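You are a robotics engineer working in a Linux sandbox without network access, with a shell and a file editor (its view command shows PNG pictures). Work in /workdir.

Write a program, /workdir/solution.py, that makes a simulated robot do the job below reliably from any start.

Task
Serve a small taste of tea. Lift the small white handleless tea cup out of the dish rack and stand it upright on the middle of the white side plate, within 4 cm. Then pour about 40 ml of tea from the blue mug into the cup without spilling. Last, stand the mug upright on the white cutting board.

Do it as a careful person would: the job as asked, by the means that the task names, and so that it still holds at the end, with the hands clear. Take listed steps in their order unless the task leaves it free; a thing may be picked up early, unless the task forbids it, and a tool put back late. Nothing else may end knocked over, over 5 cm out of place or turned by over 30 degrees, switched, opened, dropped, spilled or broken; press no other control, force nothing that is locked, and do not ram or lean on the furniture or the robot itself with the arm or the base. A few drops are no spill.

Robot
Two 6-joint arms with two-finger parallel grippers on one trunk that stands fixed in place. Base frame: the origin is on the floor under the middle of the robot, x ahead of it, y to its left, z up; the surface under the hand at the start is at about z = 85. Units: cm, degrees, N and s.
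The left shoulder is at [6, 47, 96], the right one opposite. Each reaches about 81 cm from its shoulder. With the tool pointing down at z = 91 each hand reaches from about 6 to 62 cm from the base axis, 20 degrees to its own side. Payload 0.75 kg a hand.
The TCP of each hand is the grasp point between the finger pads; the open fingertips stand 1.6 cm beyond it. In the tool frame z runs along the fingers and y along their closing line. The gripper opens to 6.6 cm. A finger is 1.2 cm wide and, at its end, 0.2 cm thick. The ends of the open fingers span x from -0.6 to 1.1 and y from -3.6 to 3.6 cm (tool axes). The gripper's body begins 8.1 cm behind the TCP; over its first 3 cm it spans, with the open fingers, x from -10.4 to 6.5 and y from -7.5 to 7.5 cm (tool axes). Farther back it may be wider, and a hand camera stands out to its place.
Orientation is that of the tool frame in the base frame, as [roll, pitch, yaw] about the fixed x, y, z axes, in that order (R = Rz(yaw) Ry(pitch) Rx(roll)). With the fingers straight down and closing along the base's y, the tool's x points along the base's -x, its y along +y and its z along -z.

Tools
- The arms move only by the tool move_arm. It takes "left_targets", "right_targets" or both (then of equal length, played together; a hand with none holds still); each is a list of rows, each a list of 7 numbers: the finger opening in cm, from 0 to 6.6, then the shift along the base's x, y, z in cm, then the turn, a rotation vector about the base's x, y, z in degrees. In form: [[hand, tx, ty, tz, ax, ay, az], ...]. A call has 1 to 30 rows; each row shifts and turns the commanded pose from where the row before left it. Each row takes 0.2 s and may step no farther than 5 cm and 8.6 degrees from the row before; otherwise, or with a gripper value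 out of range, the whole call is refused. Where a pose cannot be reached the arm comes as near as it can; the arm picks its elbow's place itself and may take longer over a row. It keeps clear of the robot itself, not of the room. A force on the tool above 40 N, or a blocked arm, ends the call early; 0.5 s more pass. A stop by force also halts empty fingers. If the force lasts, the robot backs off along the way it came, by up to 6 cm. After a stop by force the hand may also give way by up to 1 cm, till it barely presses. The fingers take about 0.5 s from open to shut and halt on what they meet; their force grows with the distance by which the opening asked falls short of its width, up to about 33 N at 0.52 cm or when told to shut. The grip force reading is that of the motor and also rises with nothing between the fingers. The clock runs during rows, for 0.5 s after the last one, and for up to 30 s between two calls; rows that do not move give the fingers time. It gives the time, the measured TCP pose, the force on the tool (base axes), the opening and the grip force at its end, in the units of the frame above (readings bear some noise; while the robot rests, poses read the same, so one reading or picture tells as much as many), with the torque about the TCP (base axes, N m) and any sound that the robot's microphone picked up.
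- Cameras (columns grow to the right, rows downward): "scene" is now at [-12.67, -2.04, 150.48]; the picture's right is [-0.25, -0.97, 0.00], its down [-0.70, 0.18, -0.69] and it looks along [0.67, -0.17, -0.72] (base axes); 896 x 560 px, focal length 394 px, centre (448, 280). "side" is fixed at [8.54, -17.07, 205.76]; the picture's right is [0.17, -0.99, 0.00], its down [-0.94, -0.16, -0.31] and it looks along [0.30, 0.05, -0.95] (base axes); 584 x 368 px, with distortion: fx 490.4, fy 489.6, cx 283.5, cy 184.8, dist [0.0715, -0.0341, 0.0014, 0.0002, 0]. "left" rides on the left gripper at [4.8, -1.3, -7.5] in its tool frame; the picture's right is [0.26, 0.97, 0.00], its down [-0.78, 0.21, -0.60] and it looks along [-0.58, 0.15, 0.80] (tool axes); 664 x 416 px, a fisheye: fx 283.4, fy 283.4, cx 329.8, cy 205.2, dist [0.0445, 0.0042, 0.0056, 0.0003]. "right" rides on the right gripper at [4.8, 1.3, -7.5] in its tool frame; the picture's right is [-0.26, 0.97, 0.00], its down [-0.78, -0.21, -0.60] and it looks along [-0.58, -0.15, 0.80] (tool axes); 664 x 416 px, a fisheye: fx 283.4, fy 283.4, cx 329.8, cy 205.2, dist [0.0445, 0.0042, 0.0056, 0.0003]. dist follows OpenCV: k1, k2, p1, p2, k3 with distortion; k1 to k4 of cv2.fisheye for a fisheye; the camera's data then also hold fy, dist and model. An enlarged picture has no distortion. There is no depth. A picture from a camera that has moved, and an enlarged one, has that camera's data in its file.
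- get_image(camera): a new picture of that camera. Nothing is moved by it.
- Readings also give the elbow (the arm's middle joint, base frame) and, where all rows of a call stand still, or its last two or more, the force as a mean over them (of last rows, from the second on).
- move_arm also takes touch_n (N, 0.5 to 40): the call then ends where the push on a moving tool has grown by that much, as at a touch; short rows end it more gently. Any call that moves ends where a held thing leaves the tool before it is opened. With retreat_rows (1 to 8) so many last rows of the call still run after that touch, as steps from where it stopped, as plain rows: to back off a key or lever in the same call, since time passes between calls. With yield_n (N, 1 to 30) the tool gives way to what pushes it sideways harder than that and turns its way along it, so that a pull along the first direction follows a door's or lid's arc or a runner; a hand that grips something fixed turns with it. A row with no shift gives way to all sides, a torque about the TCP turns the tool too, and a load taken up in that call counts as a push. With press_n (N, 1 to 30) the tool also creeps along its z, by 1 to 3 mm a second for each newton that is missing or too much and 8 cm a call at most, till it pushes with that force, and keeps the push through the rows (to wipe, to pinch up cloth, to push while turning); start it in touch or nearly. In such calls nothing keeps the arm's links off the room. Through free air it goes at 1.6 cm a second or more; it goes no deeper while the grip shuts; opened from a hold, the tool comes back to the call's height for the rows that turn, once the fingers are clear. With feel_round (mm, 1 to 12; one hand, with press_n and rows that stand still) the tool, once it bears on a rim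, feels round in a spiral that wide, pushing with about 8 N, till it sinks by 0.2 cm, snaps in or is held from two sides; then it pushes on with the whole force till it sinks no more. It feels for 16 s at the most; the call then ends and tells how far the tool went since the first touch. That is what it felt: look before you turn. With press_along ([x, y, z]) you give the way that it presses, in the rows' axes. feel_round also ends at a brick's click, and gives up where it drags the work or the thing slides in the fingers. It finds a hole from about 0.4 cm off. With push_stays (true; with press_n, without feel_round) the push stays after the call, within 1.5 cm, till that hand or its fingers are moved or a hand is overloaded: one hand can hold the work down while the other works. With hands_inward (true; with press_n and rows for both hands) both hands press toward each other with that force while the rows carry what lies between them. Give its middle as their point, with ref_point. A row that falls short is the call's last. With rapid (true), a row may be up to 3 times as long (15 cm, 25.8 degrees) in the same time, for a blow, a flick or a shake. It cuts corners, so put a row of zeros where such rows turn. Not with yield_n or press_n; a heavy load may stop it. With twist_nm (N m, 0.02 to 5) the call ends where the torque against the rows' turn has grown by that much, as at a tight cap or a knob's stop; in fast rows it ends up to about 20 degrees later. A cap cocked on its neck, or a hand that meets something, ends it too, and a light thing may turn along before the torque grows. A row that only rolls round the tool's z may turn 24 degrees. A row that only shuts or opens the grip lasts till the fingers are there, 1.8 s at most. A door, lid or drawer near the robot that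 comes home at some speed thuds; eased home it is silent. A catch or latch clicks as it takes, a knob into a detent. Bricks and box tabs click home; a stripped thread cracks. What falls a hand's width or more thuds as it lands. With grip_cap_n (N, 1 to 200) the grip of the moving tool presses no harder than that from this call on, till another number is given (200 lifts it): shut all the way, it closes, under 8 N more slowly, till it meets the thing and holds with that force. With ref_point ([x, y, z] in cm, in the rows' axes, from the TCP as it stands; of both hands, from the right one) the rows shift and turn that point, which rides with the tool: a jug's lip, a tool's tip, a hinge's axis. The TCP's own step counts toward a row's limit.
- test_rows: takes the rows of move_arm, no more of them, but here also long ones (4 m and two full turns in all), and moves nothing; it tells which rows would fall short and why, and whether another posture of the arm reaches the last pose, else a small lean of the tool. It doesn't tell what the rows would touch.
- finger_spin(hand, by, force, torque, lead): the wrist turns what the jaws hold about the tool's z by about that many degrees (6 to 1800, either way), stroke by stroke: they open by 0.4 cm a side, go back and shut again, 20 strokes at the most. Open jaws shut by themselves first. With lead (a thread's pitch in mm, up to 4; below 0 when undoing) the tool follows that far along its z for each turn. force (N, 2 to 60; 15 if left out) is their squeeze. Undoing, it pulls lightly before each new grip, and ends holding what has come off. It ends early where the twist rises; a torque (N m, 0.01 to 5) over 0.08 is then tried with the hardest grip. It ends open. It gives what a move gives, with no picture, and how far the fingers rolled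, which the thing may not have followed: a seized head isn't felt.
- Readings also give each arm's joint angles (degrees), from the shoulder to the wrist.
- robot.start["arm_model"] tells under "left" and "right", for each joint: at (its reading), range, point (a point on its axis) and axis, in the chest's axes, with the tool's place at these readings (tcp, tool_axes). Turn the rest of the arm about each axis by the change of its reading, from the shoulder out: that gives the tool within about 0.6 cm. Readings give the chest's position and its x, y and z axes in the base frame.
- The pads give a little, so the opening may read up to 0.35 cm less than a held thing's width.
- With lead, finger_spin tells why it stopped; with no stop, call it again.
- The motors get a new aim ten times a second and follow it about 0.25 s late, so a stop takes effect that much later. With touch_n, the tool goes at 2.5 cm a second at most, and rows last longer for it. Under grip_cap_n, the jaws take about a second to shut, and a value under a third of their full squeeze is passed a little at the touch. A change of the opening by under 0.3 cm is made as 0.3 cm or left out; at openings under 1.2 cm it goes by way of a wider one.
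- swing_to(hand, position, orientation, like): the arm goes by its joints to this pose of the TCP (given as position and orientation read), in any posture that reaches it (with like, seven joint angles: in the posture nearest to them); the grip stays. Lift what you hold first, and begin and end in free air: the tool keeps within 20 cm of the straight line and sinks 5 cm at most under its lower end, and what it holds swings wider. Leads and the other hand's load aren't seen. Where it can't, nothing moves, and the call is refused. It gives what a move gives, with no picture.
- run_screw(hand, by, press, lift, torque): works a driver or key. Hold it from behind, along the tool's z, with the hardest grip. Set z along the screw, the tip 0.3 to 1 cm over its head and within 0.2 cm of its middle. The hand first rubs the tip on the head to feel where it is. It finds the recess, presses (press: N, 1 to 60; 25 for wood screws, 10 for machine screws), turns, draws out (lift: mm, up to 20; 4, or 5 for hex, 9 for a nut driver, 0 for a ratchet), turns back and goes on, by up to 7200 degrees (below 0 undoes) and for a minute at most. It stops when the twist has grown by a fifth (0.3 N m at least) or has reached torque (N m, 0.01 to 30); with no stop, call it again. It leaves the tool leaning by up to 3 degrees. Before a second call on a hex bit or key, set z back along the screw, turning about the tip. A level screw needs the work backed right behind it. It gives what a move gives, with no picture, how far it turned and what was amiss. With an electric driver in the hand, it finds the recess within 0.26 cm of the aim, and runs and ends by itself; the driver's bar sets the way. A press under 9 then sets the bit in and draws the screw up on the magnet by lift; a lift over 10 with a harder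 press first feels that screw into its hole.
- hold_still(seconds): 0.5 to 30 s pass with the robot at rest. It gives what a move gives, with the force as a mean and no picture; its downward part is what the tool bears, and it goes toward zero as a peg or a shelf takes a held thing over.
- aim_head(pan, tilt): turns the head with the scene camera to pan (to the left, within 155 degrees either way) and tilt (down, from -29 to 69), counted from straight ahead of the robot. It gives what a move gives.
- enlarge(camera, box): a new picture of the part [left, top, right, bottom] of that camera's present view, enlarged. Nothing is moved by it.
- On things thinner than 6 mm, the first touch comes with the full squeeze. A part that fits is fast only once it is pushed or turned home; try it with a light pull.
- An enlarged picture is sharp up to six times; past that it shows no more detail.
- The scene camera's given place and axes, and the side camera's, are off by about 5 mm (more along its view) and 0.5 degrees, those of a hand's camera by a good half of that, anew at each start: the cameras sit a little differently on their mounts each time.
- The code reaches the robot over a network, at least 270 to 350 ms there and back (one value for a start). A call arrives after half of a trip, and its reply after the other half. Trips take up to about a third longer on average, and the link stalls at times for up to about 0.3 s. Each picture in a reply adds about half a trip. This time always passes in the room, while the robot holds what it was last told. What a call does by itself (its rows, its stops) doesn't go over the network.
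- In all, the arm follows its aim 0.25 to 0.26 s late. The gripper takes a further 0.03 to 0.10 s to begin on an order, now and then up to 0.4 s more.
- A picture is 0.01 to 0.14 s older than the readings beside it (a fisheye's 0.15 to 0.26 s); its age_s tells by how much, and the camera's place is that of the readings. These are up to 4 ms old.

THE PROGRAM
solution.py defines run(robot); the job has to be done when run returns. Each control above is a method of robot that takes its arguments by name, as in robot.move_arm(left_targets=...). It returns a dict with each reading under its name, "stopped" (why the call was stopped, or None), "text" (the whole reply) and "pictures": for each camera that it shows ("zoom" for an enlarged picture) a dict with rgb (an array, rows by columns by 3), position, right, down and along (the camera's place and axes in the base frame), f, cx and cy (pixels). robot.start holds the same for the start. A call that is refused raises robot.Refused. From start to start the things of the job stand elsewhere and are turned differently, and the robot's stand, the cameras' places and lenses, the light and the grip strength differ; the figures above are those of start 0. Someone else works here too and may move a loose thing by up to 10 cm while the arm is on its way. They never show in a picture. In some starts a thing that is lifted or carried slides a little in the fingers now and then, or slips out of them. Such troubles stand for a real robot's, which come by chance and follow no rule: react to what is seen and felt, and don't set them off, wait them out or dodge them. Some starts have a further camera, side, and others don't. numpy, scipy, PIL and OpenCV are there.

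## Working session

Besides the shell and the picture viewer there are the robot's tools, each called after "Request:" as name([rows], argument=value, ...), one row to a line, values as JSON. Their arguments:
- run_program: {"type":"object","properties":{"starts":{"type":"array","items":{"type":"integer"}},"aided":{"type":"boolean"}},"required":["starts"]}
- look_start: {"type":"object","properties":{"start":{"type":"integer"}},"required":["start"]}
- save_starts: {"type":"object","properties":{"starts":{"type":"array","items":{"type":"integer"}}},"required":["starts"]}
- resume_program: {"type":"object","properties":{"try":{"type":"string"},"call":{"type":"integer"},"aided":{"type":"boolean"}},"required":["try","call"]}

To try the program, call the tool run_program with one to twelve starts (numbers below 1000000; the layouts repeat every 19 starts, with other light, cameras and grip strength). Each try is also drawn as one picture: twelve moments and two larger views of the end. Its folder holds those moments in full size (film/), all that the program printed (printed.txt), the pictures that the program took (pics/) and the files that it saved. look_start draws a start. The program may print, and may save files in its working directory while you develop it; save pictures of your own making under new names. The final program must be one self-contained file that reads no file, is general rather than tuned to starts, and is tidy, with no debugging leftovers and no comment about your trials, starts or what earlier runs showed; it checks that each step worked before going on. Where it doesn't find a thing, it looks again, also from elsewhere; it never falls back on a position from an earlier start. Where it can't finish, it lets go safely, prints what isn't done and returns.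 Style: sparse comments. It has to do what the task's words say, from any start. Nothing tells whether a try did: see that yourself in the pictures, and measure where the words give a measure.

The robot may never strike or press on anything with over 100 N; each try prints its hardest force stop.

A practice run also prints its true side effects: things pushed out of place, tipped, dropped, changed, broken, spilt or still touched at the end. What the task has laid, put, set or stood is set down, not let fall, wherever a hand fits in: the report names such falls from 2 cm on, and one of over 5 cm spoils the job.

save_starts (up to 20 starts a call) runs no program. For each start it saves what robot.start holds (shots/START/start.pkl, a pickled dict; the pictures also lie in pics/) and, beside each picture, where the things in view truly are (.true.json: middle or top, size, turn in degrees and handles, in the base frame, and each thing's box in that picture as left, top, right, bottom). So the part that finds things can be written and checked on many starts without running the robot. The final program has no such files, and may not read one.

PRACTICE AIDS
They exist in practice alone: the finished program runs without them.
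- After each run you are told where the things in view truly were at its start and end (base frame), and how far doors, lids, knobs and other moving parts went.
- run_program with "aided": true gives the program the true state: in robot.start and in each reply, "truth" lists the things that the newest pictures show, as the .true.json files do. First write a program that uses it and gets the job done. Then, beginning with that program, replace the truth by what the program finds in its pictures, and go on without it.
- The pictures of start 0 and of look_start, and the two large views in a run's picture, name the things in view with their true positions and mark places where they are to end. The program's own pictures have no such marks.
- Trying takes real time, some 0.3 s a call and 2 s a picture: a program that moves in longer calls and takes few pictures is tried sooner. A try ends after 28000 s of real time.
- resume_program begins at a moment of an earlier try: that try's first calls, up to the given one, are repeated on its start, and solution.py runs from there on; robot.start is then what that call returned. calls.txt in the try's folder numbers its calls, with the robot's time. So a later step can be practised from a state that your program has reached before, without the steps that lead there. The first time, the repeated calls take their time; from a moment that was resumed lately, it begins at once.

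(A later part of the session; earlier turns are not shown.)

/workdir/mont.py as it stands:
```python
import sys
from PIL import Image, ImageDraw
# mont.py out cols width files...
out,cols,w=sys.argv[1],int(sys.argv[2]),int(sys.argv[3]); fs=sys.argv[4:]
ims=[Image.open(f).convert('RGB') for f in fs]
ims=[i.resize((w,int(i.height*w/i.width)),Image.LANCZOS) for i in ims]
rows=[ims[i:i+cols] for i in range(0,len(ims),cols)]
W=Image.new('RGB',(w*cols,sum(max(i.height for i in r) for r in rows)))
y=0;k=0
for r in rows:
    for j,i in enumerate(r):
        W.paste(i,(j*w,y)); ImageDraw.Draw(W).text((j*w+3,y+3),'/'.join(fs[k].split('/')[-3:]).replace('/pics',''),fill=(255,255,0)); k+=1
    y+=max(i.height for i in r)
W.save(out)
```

```bash
cd /workdir && cat src/a_geom.py src/c_arm.py
```

```text
"""Serve a taste of tea: cup from the rack onto the plate, 40 ml from the mug, mug onto the board."""
from contextlib import suppress
from dataclasses import dataclass, replace

import cv2
import numpy as np
from scipy.optimize import brentq, least_squares
from scipy.spatial.transform import Rotation

norm = np.linalg.norm
UP = np.array([0.0, 0.0, 1.0])

COUNTER, COUNTER_FRONT = 85.0, 24.5
SERVING = 40.0
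LIFT = 3.5
THINGS = 'plate', 'board', 'rack', 'mug', 'cup'
PLATE_RADIUS, PLATE_WELL, PLATE_RIM = 10.0, 0.6, 2.0
BOARD_HALF, BOARD_THICK = np.array([15.0, 9.5]), 1.1
RACK_HALF, RACK_DEPTH, RACK_SHELF, RACK_RAIL, RACK_TIER = 21.3, 22.0, 4.7, 11.3, 35.0


class Setback(Exception):
    """A step did not work; look again and retry."""


class Overload(Setback):
    """A move was stopped by force."""


@dataclass(frozen=True)
class Kind:
    name: str
    radius: float
    inner: float
    height: float
    depth: float
    pinch: float
    edges: tuple


# edges: circles of the rim as (radius, +1 if it is darker outside, else -1)
CUP = Kind('cup', 3.1, 2.8, 7.0, 6.6, 3.2, ((3.1, 1), (2.8, -1)))
MUG = Kind('mug', 3.9, 3.5, 9.5, 9.1, 3.8, ((3.82, 1),))
HANDLE = np.array([[4.6, 0, -2.0], [6.0, 0, -2.0], [7.0, 0, -3.2], [7.2, 0, -4.6], [6.7, 0, -6.1],
                   [5.7, 0, -7.1], [4.5, 0, -7.4]])


@dataclass
class Place:
    """Where a thing is; for a vessel, the middle of its rim and the way its handle points."""
    at: np.ndarray
    yaw: float = 0.0


# ---------------------------------------------------------------- geometry

def unit(v):
    return np.asarray(v, float) / norm(v)


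def wrap(angle):
    return (angle + 180) % 360 - 180


def heading(angle):
    a = np.radians(angle)
    return np.stack([np.cos(a), np.sin(a), 0 * a], -1)


def bearing(v):
    return np.degrees(np.arctan2(v[1], v[0]))


def apart(a, b):
    return norm((np.asarray(a) - b)[..., :2], axis=-1)


def rot_y(angle):
    c, s = np.cos(np.radians(angle)), np.sin(np.radians(angle))
    return np.array([[c, 0, s], [0, 1, 0], [-s, 0, c]])


def rot_z(angle):
    c, s = np.cos(np.radians(angle)), np.sin(np.radians(angle))
    return np.array([[c, -s, 0], [s, c, 0], [0, 0, 1]])


def rotation(vector):
    return cv2.Rodrigues(np.radians(np.asarray(vector, float)))[0]


def rotvec(matrix):
    return Rotation.from_matrix(matrix).as_rotvec(degrees=True)


def angle_between(a, b):
    return np.degrees(np.arctan2(norm(np.cross(a, b)), a @ b))


def align(a, b):
    """The least rotation that takes direction a to direction b."""
    axis = np.cross(a, b)
    return rotation(axis / (norm(axis) + 1e-12) * angle_between(a, b))


def across(n):
    a = unit(np.cross(n, [0.13, 0.99, 0.05] if abs(n[1]) < 0.9 else UP))
    return a, np.cross(n, a)


def ring(centre, normal, radius, count):
    a, b = across(normal)
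    t = np.arange(count)[:, None] * 2 * np.pi / count
    return centre + radius * (np.cos(t) * a + np.sin(t) * b)


def grid(xs, ys, z):
    return np.stack(np.meshgrid(xs, ys, [z], indexing='ij'), -1)[:, :, 0]


# ---------------------------------------------------------------- arms

class Arm:
    # Shoulder to wrist; near full stretch the joints' friction reads as a large force.
    REACH, COMFORT = 58.0, 56.8

    def __init__(self, robot, side):
        self.robot, self.side, self.reading = robot, side, robot.start
        model = robot.start['arm_model'][side]
        points, turn = np.array(model['point']), np.sign(model['axis'][0][2])
        self.signs = np.array([turn, 1, 1, turn, 1, turn])
        self.limits = np.delete(model['range'], 2, 0)
        self.shoulder = points[1] + robot.start['chest position']
        self.lengths = [norm(b - a) for a, b in
                        ((points[1], points[3]), (points[3], points[5]), (points[5], np.array(model['tcp'])))]
        upper = points[3] - points[1]
        self.bend = np.degrees(np.arctan2(upper @ heading(turn * model['at'][0]), upper[2])) - model['at'][1]
        self.hand = 1 if side == 'left' else -1
        self.opening, self.holds = 6.6, None
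        self.offset = np.zeros(3)  # this arm's frame minus the head camera's
        self.leaning = np.zeros(6)  # which way each joint last moved against its friction

    @property
    def joints(self):
        return np.delete(self.reading[self.side + '_joint angles'], 2) * self.signs

    @property
    def position(self):
        return np.array(self.reading[self.side + '_position'], float)

    @property
    def axes(self):
        return Rotation.from_euler('xyz', self.reading[self.side + '_orientation'], degrees=True).as_matrix()

    @property
    def gap(self):
        return self.reading[self.side + '_opening']

    def forward(self, q):
        base = rot_z(q[0])
        fore = base @ rot_y(q[1] + q[2])
        axes = fore @ rot_z(q[3]) @ rot_y(q[4]) @ rot_z(q[5])
        links = np.c_[(base @ rot_y(q[1] + self.bend))[:, 2], fore[:, 2], axes[:, 2]]
        return self.shoulder + links @ self.lengths, axes

    def stretch(self, position, axes):
        return norm(position - self.lengths[2] * axes[:, 2] - self.shoulder)

    def inverse(self, position, axes, near=np.array([0, 0, 0, 0, 45.0, 0])):
        a, b, c = self.lengths
        wrist = position - c * axes[:, 2] - self.shoulder
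        cosine = (wrist @ wrist - a * a - b * b) / (2 * a * b)
        if cosine > 1:
            return None
        elbow = np.arccos(cosine)
        lean = np.arctan2(norm(wrist[:2]), wrist[2]) - np.arctan2(b * np.sin(elbow), a + b * cosine)
        q1, q2, q3 = bearing(wrist), np.degrees(lean) - self.bend, np.degrees(elbow) + self.bend
        m = (rot_z(q1) @ rot_y(q2 + q3)).T @ axes
        q4, q5, q6 = bearing(m[:, 2]), np.degrees(np.arccos(np.clip(m[2, 2], -1, 1))), bearing([-m[2, 0], m[2, 1]])
        ways = near + wrap(np.array([[q1, q2, q3, q4, q5, q6], [q1, q2, q3, q4 + 180, -q5, q6 + 180]]) - near)
        q = ways[np.abs(ways - near).sum(1).argmin()]
        return q if np.all((q > self.limits[:, 0] + 3) & (q < self.limits[:, 1] - 3)) else None

    def ease(self, position, axes, pivot, limit):
        """Tip the hand about a point of it toward the shoulder, as far as needed to stay in reach."""
        centre = position + axes @ pivot
        wrist, home = position - self.lengths[2] * axes[:, 2] - centre, self.shoulder - centre
        cosine = (wrist @ wrist + home @ home - limit ** 2) / (2 * norm(wrist) * norm(home))
        excess = angle_between(wrist, home) - np.degrees(np.arccos(np.clip(cosine, -1, 1)))
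        if excess <= 0:
            return position, axes
        tip = rotation(unit(np.cross(wrist, home)) * min(excess, 25))
        return centre + tip @ (position - centre), tip @ axes

    def leg(self, q, start, end, pivot, pace, limit, long_way):
        change = end[1] @ start[1].T
        twist = bearing([change[0, 0] + change[1, 1], change[1, 0] - change[0, 1]])
        swing = rotvec(change @ rot_z(-twist))
        twist -= long_way * np.copysign(360, twist)
        a, b = (position + axes @ pivot for position, axes in (start, end))
        count = int(max(norm(b - a) / pace, np.hypot(twist, norm(swing)) / (2 + 1.6 * pace))) + 1
        qs, spare = [q], max(0, self.stretch(*self.forward(q)) - limit)
        for t in np.arange(1, count + 1) / count:
            axes = rotation(swing * t) @ rot_z(twist * t) @ start[1]
            q = self.inverse(*self.ease(a + (b - a) * t - axes @ pivot, axes, pivot, limit + spare * (1 - t)), q)
            if q is None or np.abs(q - qs[-1]).max() > 30:
                return None
            qs.append(q)
        return qs[1:]

    def route(self, poses, pace, pivot=np.zeros(3), q=None, limit=COMFORT):
        """Joint angles along straight lines through the poses, pace cm apart; None if the arm can't follow."""
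        qs = [self.joints if q is None else q]
        for start, end in zip([self.forward(qs[0]), *poses], poses):
            leg = (self.leg(qs[-1], start, end, pivot, pace, limit, False)
                   or self.leg(qs[-1], start, end, pivot, pace, limit, True))
            if not leg:
                return None
            qs += leg
        return qs[1:]

    def send(self, rows):
        rows = [[self.opening, *map(float, row)] for row in rows]
        for i in range(0, len(rows), 30):
            self.reading = self.robot.move_arm(**{self.side + '_targets': rows[i:i + 30]})
            if why := self.reading['stopped']:
                self.leaning[:] = 0
                log('STOP', why, self.position, round(self.stretch(self.position, self.axes), 1)) #D
                raise (Overload if 'force' in why else Setback)(f'the {self.side} arm {why}')

    def trace(self, poses):
        """Shift the command by the steps between these poses."""
        rows = []
        for (p0, r0), (p1, r1) in zip(poses, poses[1:]):
            row = np.r_[p1 - p0, rotvec(r1 @ r0.T)]
            count = int(max(norm(row[:3]) / 4.9, norm(row[3:]) / 8.5)) + 1
            rows += [row / count] * count
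        self.send(rows + [np.zeros(6)])

    def command(self, q):
        """The pose to ask for so that the joints, with their sag and friction, rest at q."""
        out = abs(self.lengths[:2] @ np.sin(np.radians([q[1] + self.bend, q[1] + q[2]]))) / 60
        friction = np.array([0.15, 0.25 + 1.05 * out, 0.4, 0.15, 0.2, 0.15])
        return self.forward(q + friction * self.leaning - out * np.array([0, 1.2, 1.2, 0, 0, 0]))

    def drive(self, qs, slowness):
        last, anchor = self.joints, self.joints
        poses = [self.command(last)]
        for goal in qs:
            elbow_step = np.interp(self.stretch(*self.forward(goal)), (50, 58), (8, 2))
            for q in np.linspace(last, goal, slowness * (int(abs(goal[2] - last[2]) / elbow_step) + 1) + 1)[1:]:
                moved = np.abs(q - anchor) > 0.13
                self.leaning[moved], anchor[moved] = np.sign(q - anchor)[moved], q[moved]
                poses.append(self.command(q))
            last = goal
        self.trace(poses)

    def follow(self, qs):
        for slowness in (1, 2, 3, 3):
            try:
                return self.drive(qs, slowness)
            except Overload:
                if self.stretch(self.position, self.axes) < 55:
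                    raise
                qs = qs[np.abs(qs - self.joints).max(1).argmin():]
        raise Setback(f'the {self.side} arm is blocked')

    def run(self, qs, tolerance, corrections=3):
        """Follow a route and correct the end; gives by how much it is still missed."""
        if qs is None:
            raise Setback(f'a pose is out of reach for the {self.side} arm')
        self.follow(qs)
        goal, strain = self.forward(qs[-1])[0], np.zeros(3)
        for _ in range(corrections):
            before = goal - self.position
            if norm(before) < tolerance:
                break
            self.follow(qs[-1:])
            after = goal - self.position
            strain = (strain + after) * (norm(after - before) < 0.3 * norm(before))
        if norm(strain) > 1:
            self.send([np.r_[-strain / 3, 0, 0, 0]] * 3)
        log(self.side, 'at', self.position, 'miss', goal - self.position, 'corr', _, 'q', self.joints.round().astype(int), 'gap', self.gap, 't', self.reading['time']) #D
        return goal - self.position

    def go(self, poses, pace, tolerance, pivot=np.zeros(3), limit=COMFORT):
        return self.run(self.route(poses, pace, pivot, limit=limit), tolerance)

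    def set_fingers(self, opening):
        self.opening = opening
        self.send([np.zeros(6)] * 3)
        self.leaning[:] = 0

    def lower(self, pose):
        """Sink to the pose and a little past it, or until the hand lags its command; then take that push off."""
        (x, y, z), axes = pose
        step, lag = 0.38, 0.0
        with suppress(Overload):
            while lag < 0.9 and (height := self.position[2]) > z - 1.5:
                self.follow(self.route([(np.array([x, y, height - step]), axes)], 1, limit=self.REACH) or [self.joints])
                sunk = height - self.position[2]
                lag = max(0.0, lag + step - 0.1 - sunk * 1.3)
                log('   sunk', round(sunk, 2), self.position) #D
        log('   touched', self.position - pose[0]) #D
        self.send([[0, 0, 0.4, 0, 0, 0]] * 2)

    def picture(self):
        return self.robot.get_image(camera=self.side)['pictures'][self.side]


@dataclass(frozen=True)
class Grip:
    """A pinch on a vessel's wall, at the angle out from its handle and at depth below its rim."""
    kind: Kind
    out: float
    flip: int
    depth: float
    lean: float = 0.0

    @property
    def axes(self):
        y = heading(self.out) * self.flip
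        return np.c_[np.cross(UP, y), y, -UP] @ rot_y(-self.lean)

    @property
    def point(self):
        slant = min(self.lean / 42, 1)  # slanted pads lie on a chord of the wall
        radius = (self.kind.radius + self.kind.inner - 0.1) / 2 - 0.75 * slant ** 2
        return heading(self.out) * radius + heading(self.out - 90 * self.flip) * 0.4 * slant - UP * self.depth

    @property
    def rim(self):
        """The middle of the rim in the tool frame."""
        return -self.point @ self.axes

    @property
    def foot(self):
        return self.rim - self.axes[2] * self.kind.height

    @property
    def lip(self):
        return self.rim - heading(self.out) @ self.axes * (self.kind.radius - 0.1)

    @property
    def opening(self):
        return 2.9 if self.lean or self.kind is MUG else 2.6

    def pose(self, rim, turn):
        return rim + turn @ self.point, turn @ self.axes

    def upright(self, place, raised=0.0):
        return self.pose(place.at + UP * raised, rot_z(place.yaw))

    def tilted(self, lip, azimuth, tilt):
        """Tipped toward azimuth with the pinch on top and the lowest point of the rim at lip."""
        turn = rot_z(azimuth) @ rot_y(tilt)
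        return self.pose(lip - turn[:, 0] * (self.kind.radius - 0.1), turn @ rot_z(180 - self.out))

    def pouring(self, cup, azimuth, tilt):
        return self.tilted(cup + UP * lip_height(tilt), azimuth, tilt)
```

```bash
cd /workdir && cat src/d_plan.py; ls runs | tail -15; ls runs/035_start181
```

```text
# ---------------------------------------------------------------- planning

def hand_balls(arm, opening):
    """The gripper as balls (x, y, z, radius) in the tool frame."""
    fingers = [[0.2, s * (opening / 2 + out), z, r] for s in (-1, 1)
               for out, z, r in ((0.1, 1, 0.6), (0.4, -1, 0.8), (0.9, -3.5, 1.3), (1.4, -6, 1.8))]
    rail = [[x, y, -9.8, 1.7] for x in (-1.5, 1.5) for y in (-6, -3, 0, 3, 6)]
    camera = [[4.8, -1.3 * arm.hand, -9, 2.2]]
    bracket = [[-5, 0, -11.5, 2], [-7.5, 0, -11.5, 2], [-10, 0, -11.5, 2.5]]
    return np.array(fingers + rail + camera + bracket + [[0, 0, -14, 4], [0, 0, -19, 4.5]])


def vessel_balls(kind):
    """A vessel as balls about the middle of its rim."""
    points = np.vstack([ring(-UP * drop, UP, kind.radius - 0.6, 10) for drop in (0.6, kind.height / 2, kind.height - 0.6)])
    points = np.vstack([points, HANDLE]) if kind is MUG else points
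    return np.c_[points, np.full(len(points), 0.6)]


def placed(balls, position, axes):
    return np.c_[position + balls[:, :3] @ axes.T, balls[:, 3]]


def beyond(excess):
    """Distance from a solid, given how far a point exceeds each of its bounds."""
    return norm(np.maximum(excess, 0), axis=0) + np.minimum(np.max(excess, 0), 0)


class World(dict):
    """The places of the plate, board, rack, cup and mug in the head camera's frame."""

    def knows(self, names=THINGS):
        return all(name in self for name in names)

    def clearance(self, balls, skip=()):
        p = balls[:, :3]
        z = p[:, 2] - COUNTER
        board = np.abs((p - self['board'].at) @ rot_z(self['board'].yaw))[:, :2] - BOARD_HALF
        x, y = (p - self['rack'].at).T[:2]
        deep, wide = np.abs(x - RACK_DEPTH / 2) - RACK_DEPTH / 2, np.abs(y) - RACK_HALF
        handle = self['mug'].at + HANDLE @ rot_z(self['mug'].yaw).T
        solids = [('counter', z),
                  ('plate', beyond([apart(p, self['plate'].at) - PLATE_RADIUS, z - PLATE_RIM])),
                  ('board', beyond([*board.T, z - BOARD_THICK])),
                  ('rack', beyond([deep, wide, z - RACK_RAIL])),
                  ('rack', beyond([deep, wide, RACK_TIER - z])),
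                  ('rack', beyond([deep, np.abs(wide + 1.3) - 1.3])),
                  ('mug', norm(p[:, None] - handle, axis=2).min(1) - 0.8)]
        solids += [(k.name, beyond([apart(p, self[k.name].at) - k.radius, p[:, 2] - self[k.name].at[2]]))
                   for k in (CUP, MUG)]
        return min((distance - balls[:, 3]).min() for name, distance in solids if name not in skip)

    def in_rack(self, at):
        x, y = (at - self['rack'].at)[:2]
        return 0 < x < RACK_DEPTH and abs(y) < RACK_HALF

    def on_board(self, at, margin):
        return bool(np.all(np.abs((at - self['board'].at) @ rot_z(self['board'].yaw))[:2] < BOARD_HALF - margin))

    def room_for(self, kind, place):
        """The free room around a vessel that stands here, on the bare counter or wholly on the board."""
        skip = kind.name, 'counter', *['board'] * self.on_board(place.at, kind.radius + 0.5)
        return self.clearance(placed(vessel_balls(kind), place.at, rot_z(place.yaw)), skip)

    def rim_height(self, kind, at):
        if self.in_rack(at):
            return COUNTER + RACK_SHELF + kind.height
        if apart(at, self['plate'].at) < PLATE_RADIUS:
            return COUNTER + PLATE_WELL + kind.height
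        return COUNTER + BOARD_THICK * self.on_board(at, 0) + kind.height


def shifted_by(place, offset):
    return replace(place, at=place.at + offset)


class Planner:
    """Chooses grips, places and routes for one arm. Plans are tuples that begin with their cost."""
    DETOUR = 20

    def __init__(self, world, arm):
        self.world, self.arm = world, arm

    def strain(self, pose, grip):
        """The cost of gripping in this pose; infinite where it can't be done."""
        stretch = self.arm.stretch(*pose)
        q = self.arm.inverse(*pose) if stretch < Arm.REACH else None
        if q is None:
            return np.inf
        hand = placed(hand_balls(self.arm, grip.opening), pose[0] - self.arm.offset, pose[1])
        room = self.world.clearance(hand, (grip.kind.name, 'counter', 'plate'))
        excess = np.maximum([(stretch - 54) / 2, (abs(q[5]) - 100) / 35, abs(q[3]) / 80, (4 - room) / 1.5], 0)
        return excess @ excess if room > 1 else np.inf

    def room(self, qs, opening, grip=None, skip=()):
        """The least clearance of the hand and of what it holds along a route, once under way."""
        if not qs:
            return -np.inf
        balls = hand_balls(self.arm, opening)
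        if grip:
            balls, skip = np.vstack([balls, placed(vessel_balls(grip.kind), grip.rim, grip.axes.T)]), (grip.kind.name,)
        poses = map(self.arm.forward, qs[1:] or qs)
        return self.world.clearance(np.vstack([placed(balls, p - self.arm.offset, r) for p, r in poses]), skip)

    def roomiest(self, options, pace, grip=None):
        """Of several lists of poses, the first route with ample room, else the one with the most."""
        routes = [self.arm.route(poses, pace, grip.rim if grip else np.zeros(3)) for poses in options]
        return max(routes, key=lambda qs: min(self.room(qs, self.arm.opening, grip), 3))

    def handovers(self, kind, turns, giver):
        """Free places on the counter from which this arm can take the vessel, as (cost, place)."""
        options = []
        xs = COUNTER_FRONT + kind.radius + 1 - giver.offset[0] + np.r_[0, 1, 2:18:2]
        for at in grid(xs, np.arange(-13, 20.0), COUNTER + kind.height).reshape(-1, 3):
            out = bearing(self.arm.shoulder - at)
            for turn in turns:
                place, grip = Place(at, out - turn), Grip(kind, turn, -1, kind.pinch)
                pose = grip.upright(shifted_by(place, self.arm.offset))
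                if self.arm.stretch(*pose) > Arm.REACH - 0.7:
                    continue
                room = self.world.room_for(kind, place)
                if room > 1.2:
                    cost = self.strain(pose, grip) + max(0, 3.5 - room) ** 2 / 2 + abs(at[0] - xs[1]) / 5 + abs(at[1]) / 6
                    options.append((self.DETOUR + cost, place))
        return sorted(options, key=lambda option: option[0])[:240]

    def may_stand(self, grip, place):
        """Whether the held vessel may be left at this place in the arm's frame."""
        seen = shifted_by(place, -self.arm.offset)
        return (seen.at[0] > COUNTER_FRONT + grip.kind.radius and self.world.room_for(grip.kind, seen) > 1
                and self.strain(grip.upright(place), grip) < np.inf)

    def carry(self, grip, goals, q):
        """(cost, goal, route) from the joint angles q to above the best of the goals."""
        start, ends = self.arm.forward(q), []
        rim = start[0] + start[1] @ grip.rim
        for cost, goal in goals:
            pose = grip.upright(shifted_by(goal, self.arm.offset))
            cost += self.strain(pose, grip)
            if cost < np.inf:
                ends.append((cost + abs(self.arm.inverse(*pose)[5] - q[5]) / 120, goal))
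        floor = COUNTER + self.arm.offset[2] + grip.kind.height
        for cost, goal in sorted(ends, key=lambda end: end[0])[:12]:
            there = shifted_by(goal, self.arm.offset)
            for height in (LIFT, 6.5, 12):
                rise = max(0, floor + height - rim[2])
                poses = [(start[0] + UP * rise, start[1]), grip.upright(there, height)]
                qs = self.arm.route(poses, 1.6, grip.rim, q)
                down = qs and self.arm.route([grip.upright(there)], 1, grip.rim, qs[-1], Arm.REACH)
                if down and self.room(qs, 1, grip) > 1.2:
                    return cost + height / 4, goal, qs
        return np.inf, None, None

    def approach(self, grip, q):
        """(cost, azimuth, route) from the joint angles q to a tilted pose short of the cup."""
        cup = self.world['cup'].at + self.arm.offset
        side_on = bearing(self.world['eye'].at - cup) % 360 - 85
        best = np.inf, None, None
        for aside in (0, -8, 8, -16, 16):
            azimuth = side_on + aside
            tilting = [grip.pouring(cup + UP, azimuth, tilt) for tilt in (READY_TILT, 75, 90)]
            for index, behind in enumerate(self.behind(grip, azimuth)):
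                cost = abs(aside) / 8 + index / 4
                qs = cost < best[0] and self.arm.route([behind, self.standoff(grip, azimuth)], 1.6, grip.rim, q)
                tipping = qs and self.arm.route(tilting, 0.6, grip.rim, qs[-1])
                if tipping and np.abs(np.diff(tipping, axis=0)).max() < 12:  # clear of the wrist's dead point
                    room = min(self.room(qs, 1, grip), self.room(tipping, 1, skip=('cup', 'mug')) + 0.8)
                    cost += max(0, 3 - room) * 2
                    if room > 1.2 and cost < best[0]:
                        best = cost, azimuth, qs
        return best

    def behind(self, grip, azimuth):
        """Poses beside the cup in which the mug can turn between carrying and pouring."""
        cup = self.world['cup'].at + self.arm.offset
        return [grip.tilted(cup - heading(azimuth + turn) * 8 + UP * height, azimuth, 22)
                for turn in (-25, -50, 0, -75) for height in (6, 8)]

    def standoff(self, grip, azimuth):
        lip = self.world['cup'].at + self.arm.offset - heading(azimuth - 50) * 2.5 + UP * 6
        return grip.tilted(lip, azimuth, 52)

    def pinch(self, kind, grips, onward):
        """(cost, grip) for taking a free-standing vessel so that the plan onward(grip, q) is cheapest."""
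        place, best = shifted_by(self.world[kind.name], self.arm.offset), (np.inf, None)
        costs = [self.strain(grip.upright(place), grip) for grip in grips]
        for cost, grip in sorted(zip(costs, grips), key=lambda pair: pair[0]):
            if cost < best[0]:
                lift = self.arm.route([grip.upright(place, LIFT)], 4, grip.rim, self.arm.inverse(*grip.upright(place)))
                cost += onward(grip, lift[-1])[0] if lift else np.inf
                best = min(best, (cost, grip), key=lambda plan: plan[0])
        return best

033_start174
033_start175
034_start171
035_start166
035_start176
035_start177
035_start178
035_start179
035_start180
035_start181
035_start182
035_start183
035_start184
035_start185
035_start186
calls.txt
film
film.png
log.txt
pics
printed.txt
solution.py
```

```bash
cd /workdir && sed -n 1,75p runs/035_start181/log.txt | cut -c1-220
```

```text
left at [ 25.07  48.52 111.9 ] miss [-0.1  -0.04  0.09] corr 0 q [  5 -30 107   0 104   5] gap 6.61 t 1.5
right at [ 24.91 -48.51 111.87] miss [ 0.06 -0.01  0.12] corr 0 q [ -4 -30 107   0 104  -4] gap 6.61 t 5.4
   plate 1.0 [36. 13. 87.]@0
   board 0.99 [ 40.5 -42.   86.1]@65
   rack 0.83 [50.5 -1.  85. ]@0
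   examine mug [ 44.5 -12.   94.5] [ 44.34 -12.12  94.4 ] 0.97
   mug [ 44.24 -12.1   94.5 ]@72 tea 90.1 False
   cup search 0.78 [57.2 -3.5 96.7]
   examine cup [57.2 -3.5 96.7] [57.52 -3.6  96.44] 0.99
STEP the cup on the middle of the plate
right at [ 54.5   -6.29 100.92] miss [-0.28  0.03  0.28] corr 0 q [40 30 66  3 42 -4] gap 6.61 t 14.6
   sight cup [ 0.76 -0.32  0.15] [ 2.97 -3.31 57.13] 0.82
   offset [ 0.97 -0.56  0.2 ]
right at [56.16 -2.97 99.34] miss [-0.03 -0.11  0.06] corr 0 q [41 39 54  0 45 -1] gap 2.9 t 17.4
right at [57.41 -2.29 96.36] miss [-0.39  0.01 -0.76] corr 0 q [41 42 54  1 41 -1] gap 2.84 t 20.9
   gap 0.81 [0.03 0.26 0.49]
STOP stopped in row 11 (right hand): the held thing left the tool; the commanded pose is now the measured one [ 55.89  -2.81 100.71] 57.2
SETBACK the right arm stopped in row 11 (right hand): the held thing left the tool; the commanded pose is now the measured one
SETBACK in let_go the cup is not in the hand
right at [ 45.98  -2.8  101.77] miss [-0.09 -0.01  0.53] corr 0 q [50 23 76 -8 42 12] gap 0.0 t 30.4
right at [ 24.9  -48.81 112.31] miss [ 0.07  0.29 -0.32] corr 0 q [ -6 -31 106   0 104  -6] gap 0.0 t 34.5
   plate 1.0 [36. 13. 87.]@0
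   board 0.99 [ 40.5 -42.   86.1]@65
   rack 0.83 [50.5 -1.  85. ]@0
   examine mug [ 44.5 -12.   94.5] [ 44.37 -12.13  94.37] 0.96
   mug [ 44.24 -12.1   94.5 ]@72 tea 90.1 False
   examine cup [57.19 -3.59 96.7 ] [56.47 -2.59 96.25] 0.97
STEP the cup on the middle of the plate
right at [ 54.03  -5.54 101.43] miss [-0.13 -0.27 -0.03] corr 0 q [40 30 65  2 43 -2] gap 6.61 t 43.0
   sight cup [ 0.71 -0.25  0.16] [ 2.75 -3.16 57.15] 0.9
   offset [ 0.94 -0.5   0.14]
right at [54.88 -1.95 99.33] miss [-0.07 -0.06  0.01] corr 0 q [43 38 56 -1 44  1] gap 2.9 t 45.5
right at [55.82 -0.94 97.2 ] miss [-0.12 -0.27 -1.66] corr 0 q [43 42 53 -1 43  2] gap 2.9 t 50.6
right at [54.69 -2.09 99.24] miss [0.12 0.08 0.1 ] corr 1 q [43 38 56 -1 45  1] gap 2.9 t 53.5
SETBACK the fingers missed the wall of the cup
right at [ 44.74  -2.01 102.53] miss [-0.05 -0.08 -0.23] corr 0 q [ 52  21  77 -10  40  15] gap 2.9 t 57.8
right at [ 24.75 -48.71 112.23] miss [ 0.22  0.19 -0.24] corr 0 q [ -5 -31 107   0 104  -5] gap 2.9 t 61.9
   plate 1.0 [36. 13. 87.]@0
   board 0.99 [ 40.5 -42.   86.1]@65
   rack 0.85 [50.5 -1.  85. ]@0
   examine mug [ 44.5 -12.   94.5] [ 44.37 -12.13  94.37] 0.96
   mug [ 44.24 -12.1   94.5 ]@72 tea 90.1 False
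   examine cup [55.9  -2.57 96.7 ] [56.12 -2.7  96.45] 0.95
STEP the cup on the middle of the plate
right at [ 54.08  -5.81 101.01] miss [-0.32 -0.06  0.33] corr 0 q [40 30 66  2 42 -3] gap 6.61 t 70.4
   sight cup [ 0.75 -0.27  0.17] [ 2.75 -3.32 57.14] 0.9
   offset [ 0.95 -0.51  0.14]
right at [54.67 -2.14 99.54] miss [ 0.05 -0.   -0.2 ] corr 0 q [43 37 56 -1 44  1] gap 2.9 t 72.9
right at [55.81 -1.03 97.16] miss [-0.2  -0.31 -1.62] corr 0 q [43 42 53  0 43  1] gap 2.87 t 77.9
right at [54.74 -2.2  99.32] miss [-0.02  0.06  0.02] corr 1 q [43 37 56 -1 44  1] gap 2.9 t 80.8
SETBACK the fingers missed the wall of the cup
right at [ 44.83  -2.22 102.33] miss [-0.09  0.02 -0.03] corr 0 q [ 51  21  77 -10  40  15] gap 2.9 t 85.1
right at [ 24.89 -48.67 112.28] miss [ 0.08  0.15 -0.29] corr 0 q [ -5 -31 106   0 104  -5] gap 2.9 t 89.3
   plate 1.0 [36. 13. 87.]@0
   board 0.99 [ 40.5 -42.   86.1]@65
   rack 0.86 [50.25 -1.   85.  ]@0
   examine mug [ 44.5 -12.   94.5] [ 44.37 -12.13  94.36] 0.97
   mug [ 44.24 -12.1   94.5 ]@72 tea 90.1 False
   examine cup [55.8  -2.69 96.7 ] [55.99 -2.83 96.41] 0.97
STEP the cup on the middle of the plate
right at [ 53.79  -5.86 101.27] miss [-0.18 -0.15  0.07] corr 0 q [40 29 66  2 42 -3] gap 6.61 t 97.8
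   sight cup [ 0.71 -0.27  0.19] [ 2.85 -3.3  57.13] 0.93
   offset [ 0.93 -0.52  0.17]
right at [54.56 -2.26 99.42] miss [-0.04 -0.02 -0.05] corr 0 q [43 37 57 -1 44  1] gap 2.9 t 100.4
right at [55.68 -1.34 97.12] miss [-0.27 -0.14 -1.55] corr 0 q [43 41 55 -1 42  2] gap 2.9 t 105.5
right at [54.47 -2.14 99.63] miss [ 0.05 -0.14 -0.26] corr 1 q [43 37 57 -1 44  1] gap 2.9 t 108.4
SETBACK the fingers missed the wall of the cup
right at [ 44.55  -2.03 102.15] miss [-0.08 -0.11  0.15] corr 0 q [ 52  21  78 -10  40  14] gap 2.9 t 112.3
right at [ 24.94 -48.81 112.09] miss [ 0.03  0.29 -0.1 ] corr 0 q [ -6 -31 107   0 104  -5] gap 2.9 t 116.4
   plate 1.0 [36. 13. 87.]@0
   board 0.99 [ 40.5 -42.   86.1]@65
   rack 0.83 [50. -1. 85.]@0
   examine mug [ 44.5 -12.   94.5] [ 44.38 -12.13  94.36] 0.97
   mug [ 44.24 -12.1   94.5 ]@72 tea 90.1 False
   examine cup [55.63 -2.82 96.7 ] [55.58 -3.18 96.41] 0.96
```

View /workdir/runs/035_start181/film.png

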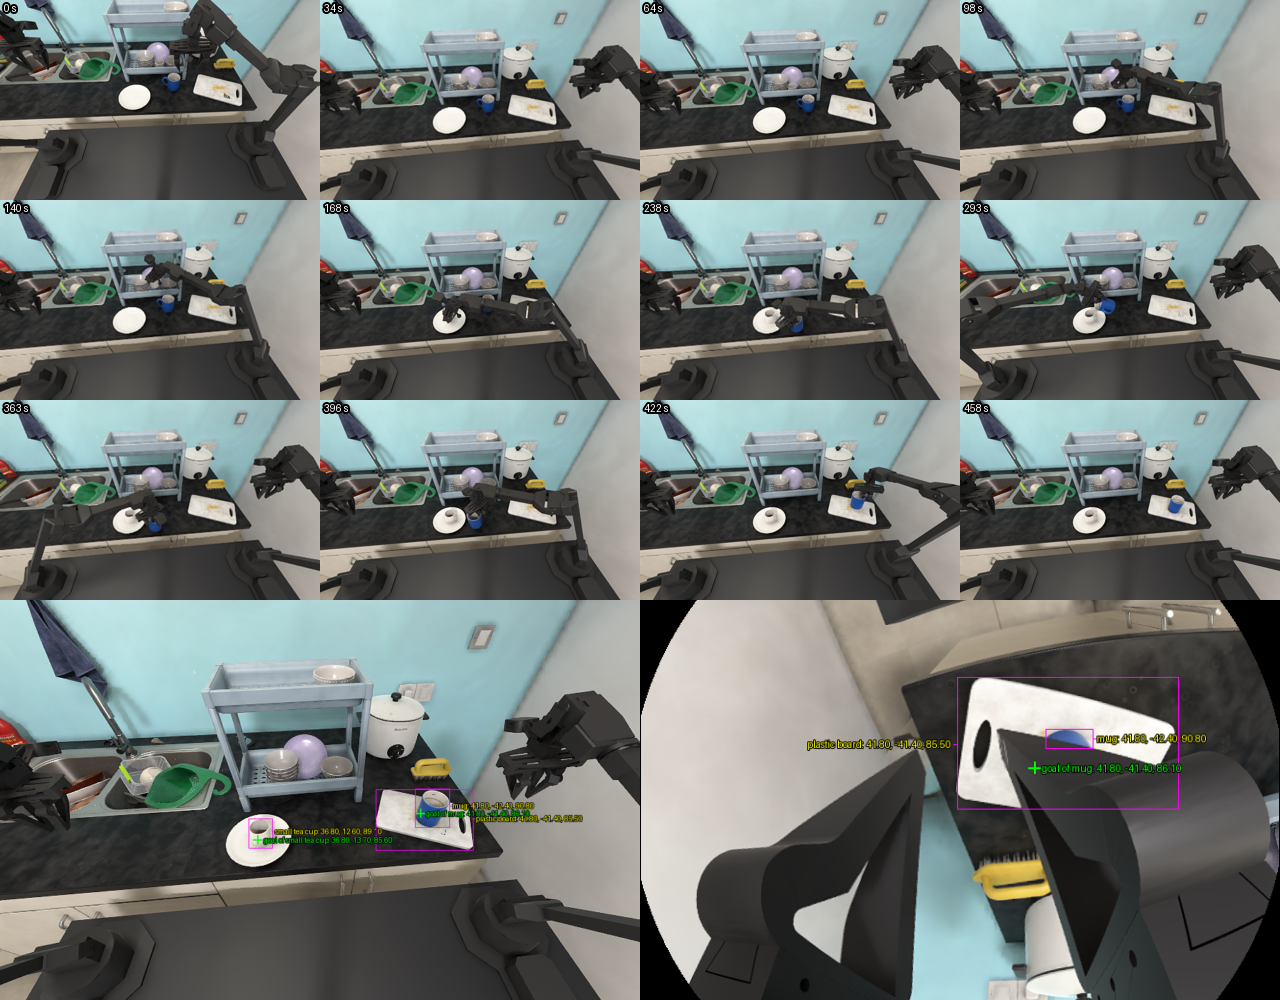

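```bash
cd /workdir && ls runs/035_start181/pics | grep -v json | head -50; sed -n 75,92p runs/035_start181/log.txt | cut -c1-200; grep -n "STOP" -B8 -A6 runs/035_start185/log.txt | cut -c1-200
```

```text
000_left.png
000_right.png
000_scene.png
000_side.png
005_scene.png
006_zoom.png
007_zoom.png
008_zoom.png
011_right.png
023_scene.png
024_zoom.png
025_zoom.png
028_right.png
041_scene.png
042_zoom.png
043_zoom.png
046_right.png
059_scene.png
060_zoom.png
061_zoom.png
064_right.png
076_scene.png
077_zoom.png
078_zoom.png
081_right.png
094_scene.png
099_scene.png
106_scene.png
107_scene.png
126_scene.png
127_zoom.png
128_zoom.png
130_right.png
137_scene.png
138_right.png
140_right.png
142_right.png
144_right.png
146_scene.png
147_right.png
148_scene.png
169_scene.png
170_zoom.png
171_zoom.png
174_left.png
181_scene.png
182_left.png
184_left.png
186_left.png
189_left.png
   examine cup [55.63 -2.82 96.7 ] [55.58 -3.18 96.41] 0.96
STEP the cup on the middle of the plate
right at [ 53.56  -6.09 101.16] miss [-0.39 -0.28  0.21] corr 0 q [40 29 68  2 42 -3] gap 6.61 t 124.7
   sight cup [ 0.73 -0.28  0.18] [ 2.85 -3.43 57.13] 0.93
   offset [ 0.95 -0.53  0.15]
right at [54.27 -2.75 99.34] miss [-0.14  0.11  0.01] corr 1 q [43 35 60 -1 42  1] gap 2.9 t 128.5
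right at [55.44 -1.73 97.01] miss [-0.42 -0.11 -1.46] corr 0 q [42 40 57  0 41  0] gap 2.87 t 133.5
   gap 0.58 [0.27 0.24 1.03]
right at [ 54.59  -2.17 103.76] miss [-0.   -0.06  0.42] corr 2 q [43 37 49  0 52  1] gap 0.58 t 142.1
   TRUE lifted [(' cup', [55.9, -3.4, 100.5], -94.0, 3, 96.8), ('mug', [45.3, -9.8, 89.7], 76.0, 0, 85.0)]
STOP stopped in row 8 (right hand): the force on the tool passed its limit at 40 N (the readings are from after the stop); the commanded pose is now the measured one [ 53.48  -2.27 103.72] 56.9
right at [ 44.64  -2.19 104.62] miss [-0.34 -0.01  0.76] corr 0 q [ 52  21  74 -10  45  14] gap 0.58 t 157.7
   TRUE drawn [(' cup', [46.0, -3.4, 101.7], -93.0, 4, 97.9), ('mug', [45.3, -9.8, 89.7], 76.0, 0, 85.0)]
carry cup(132,1,34,0.9) 3.7 [36.  13.  92.6]@30
right at [34.8  13.65 95.39] miss [-0.   -0.08 -0.06] corr 0 q [ 63  43  52   7  47 -13] gap 0.58 t 167.0
   plate 0.84 [36.75 13.   87.  ]@0
   board 0.36 [ 41.  -42.   86.1]@65
   TRUE over [(' cup', [36.6, 13.3, 92.0], -63.0, 6, 88.2), ('mug', [45.3, -9.8, 89.7], 76.0, 0, 85.0)]
349-   sunk 0.19 [ 36.63 -44.98  91.16]
350-   sunk 0.02 [ 36.65 -44.97  91.14]
351-   sunk 0.07 [ 36.74 -44.98  91.07]
352-   sunk 0.02 [ 36.76 -44.97  91.05]
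353-   sunk 0.16 [ 36.73 -44.9   90.89]
354-   sunk 0.25 [ 36.75 -44.83  90.64]
355-   sunk 0.29 [ 36.78 -44.87  90.35]
356-   sunk 0.39 [ 36.74 -44.89  89.96]
357:STOP stopped in row 2 (right hand): the force on the tool passed its limit at 48 N (the readings are from after the stop); the commanded pose is now the measured one [ 36.76 -44.88  90.  ] 33.8
358-   touched [ 0.14  0.05 -0.98]
359-right at [ 36.7  -44.97  99.25] miss [-0.21  0.04 -0.39] corr 0 q [  4  -8 112   0  76 -72] gap 2.86 t 561.5
360-right at [ 24.93 -48.31 112.02] miss [ 0.07 -0.2  -0.01] corr 0 q [ -4 -31 107   0 104  -4] gap 2.86 t 565.2
361-   plate 1.0 [37.75 18.25 87.  ]@0
362-   board 0.93 [ 41.  -46.5  86.1]@140
363-   rack 0.91 [51.75 -4.75 85.  ]@0
```

```bash
cd /workdir && P=runs/035_start181/pics; python3 mont.py /tmp/m.png 3 520 $P/008_zoom.png $P/025_zoom.png $P/043_zoom.png $P/011_right.png $P/028_right.png $P/046_right.png; sed -n 325,358p runs/035_start185/log.txt | cut -c1-200
```

```text
carry mug(-104,1,0,4.8) 1.3 [ 41.  -46.   95.6]@270
   held [0.05 0.13 0.55] [  2.63   2.94 -57.16] [0.28, 0.52, 0.31, 0.15] 0.61 depth 4.21
   held [ 0.05  0.07 -0.01] [  2.75   3.28 -57.14] [0.51, 0.49, 0.13, 0.14] 0.61 depth 4.22
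   held [ 0.06  0.11 -0.01] [ -0.06   3.4  -57.2 ] [0.37, 0.4, 0.11, 0.04] 0.55 depth 4.23
   held [0.   0.15 0.  ] [  0.57   3.34 -57.2 ] [0.41, 0.42, 0.1, 0.08] 0.55 depth 4.23
   held [-0.01  0.13  0.05] [  0.31   2.9  -57.23] [0.38, 0.47, 0.13, 0.07] 0.55 depth 4.18
   held [-0.    0.14 -0.09] [  0.34   2.93 -57.22] [0.47, 0.28, 0.19, 0.06] 0.55 depth 4.28
   held [-0.02  0.1   0.07] [  0.39   2.45 -57.25] [0.42, 0.42, 0.19, 0.05] 0.55 depth 4.21
   held [-0.    0.15 -0.04] [  0.3    3.25 -57.21] [0.47, 0.42, 0.15, 0.05] 0.55 depth 4.25
   held [-0.01  0.13 -0.02] [  0.49   3.26 -57.21] [0.55, 0.43, 0.17, 0.05] 0.55 depth 4.27
   held [0.04 0.12 0.05] [  0.65   3.39 -57.2 ] [0.54, 0.51, 0.17, 0.06] 0.55 depth 4.22
   held [-0.02  0.1  -0.02] [  0.44   3.36 -57.2 ] [0.49, 0.46, 0.2, 0.05] 0.55 depth 4.23
right at [ 36.66 -44.95  93.96] miss [-0.04  0.02  0.01] corr 0 q [  4  -5 119   0  65 -72] gap 0.55 t 533.5
   plate 1.0 [37.75 18.25 87.  ]@0
   board 0.75 [ 41.  -46.5  86.1]@140
   held [-0.01  0.11 -0.02] [  0.43   3.65 -57.18] [0.47, 0.44, 0.22, 0.07] 0.55 depth 4.25
   TRUE over [(' cup', [36.9, 18.7, 89.1], -26.0, 0, 85.6), ('mug', [40.1, -48.0, 94.0], -94.0, 5, 88.7)]
   sunk 0.31 [ 36.73 -44.94  93.65]
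   sunk 0.31 [ 36.55 -44.85  93.34]
   sunk 0.44 [ 36.6  -44.96  92.9 ]
   sunk 0.4 [ 36.57 -44.86  92.5 ]
   sunk 0.43 [ 36.62 -44.93  92.07]
   sunk 0.35 [ 36.71 -44.95  91.72]
   sunk 0.37 [ 36.61 -44.94  91.35]
   sunk 0.19 [ 36.63 -44.98  91.16]
   sunk 0.02 [ 36.65 -44.97  91.14]
   sunk 0.07 [ 36.74 -44.98  91.07]
   sunk 0.02 [ 36.76 -44.97  91.05]
   sunk 0.16 [ 36.73 -44.9   90.89]
   sunk 0.25 [ 36.75 -44.83  90.64]
   sunk 0.29 [ 36.78 -44.87  90.35]
   sunk 0.39 [ 36.74 -44.89  89.96]
STOP stopped in row 2 (right hand): the force on the tool passed its limit at 48 N (the readings are from after the stop); the commanded pose is now the measured one [ 36.76 -44.88  90.  ] 33.8
   touched [ 0.14  0.05 -0.98]
```

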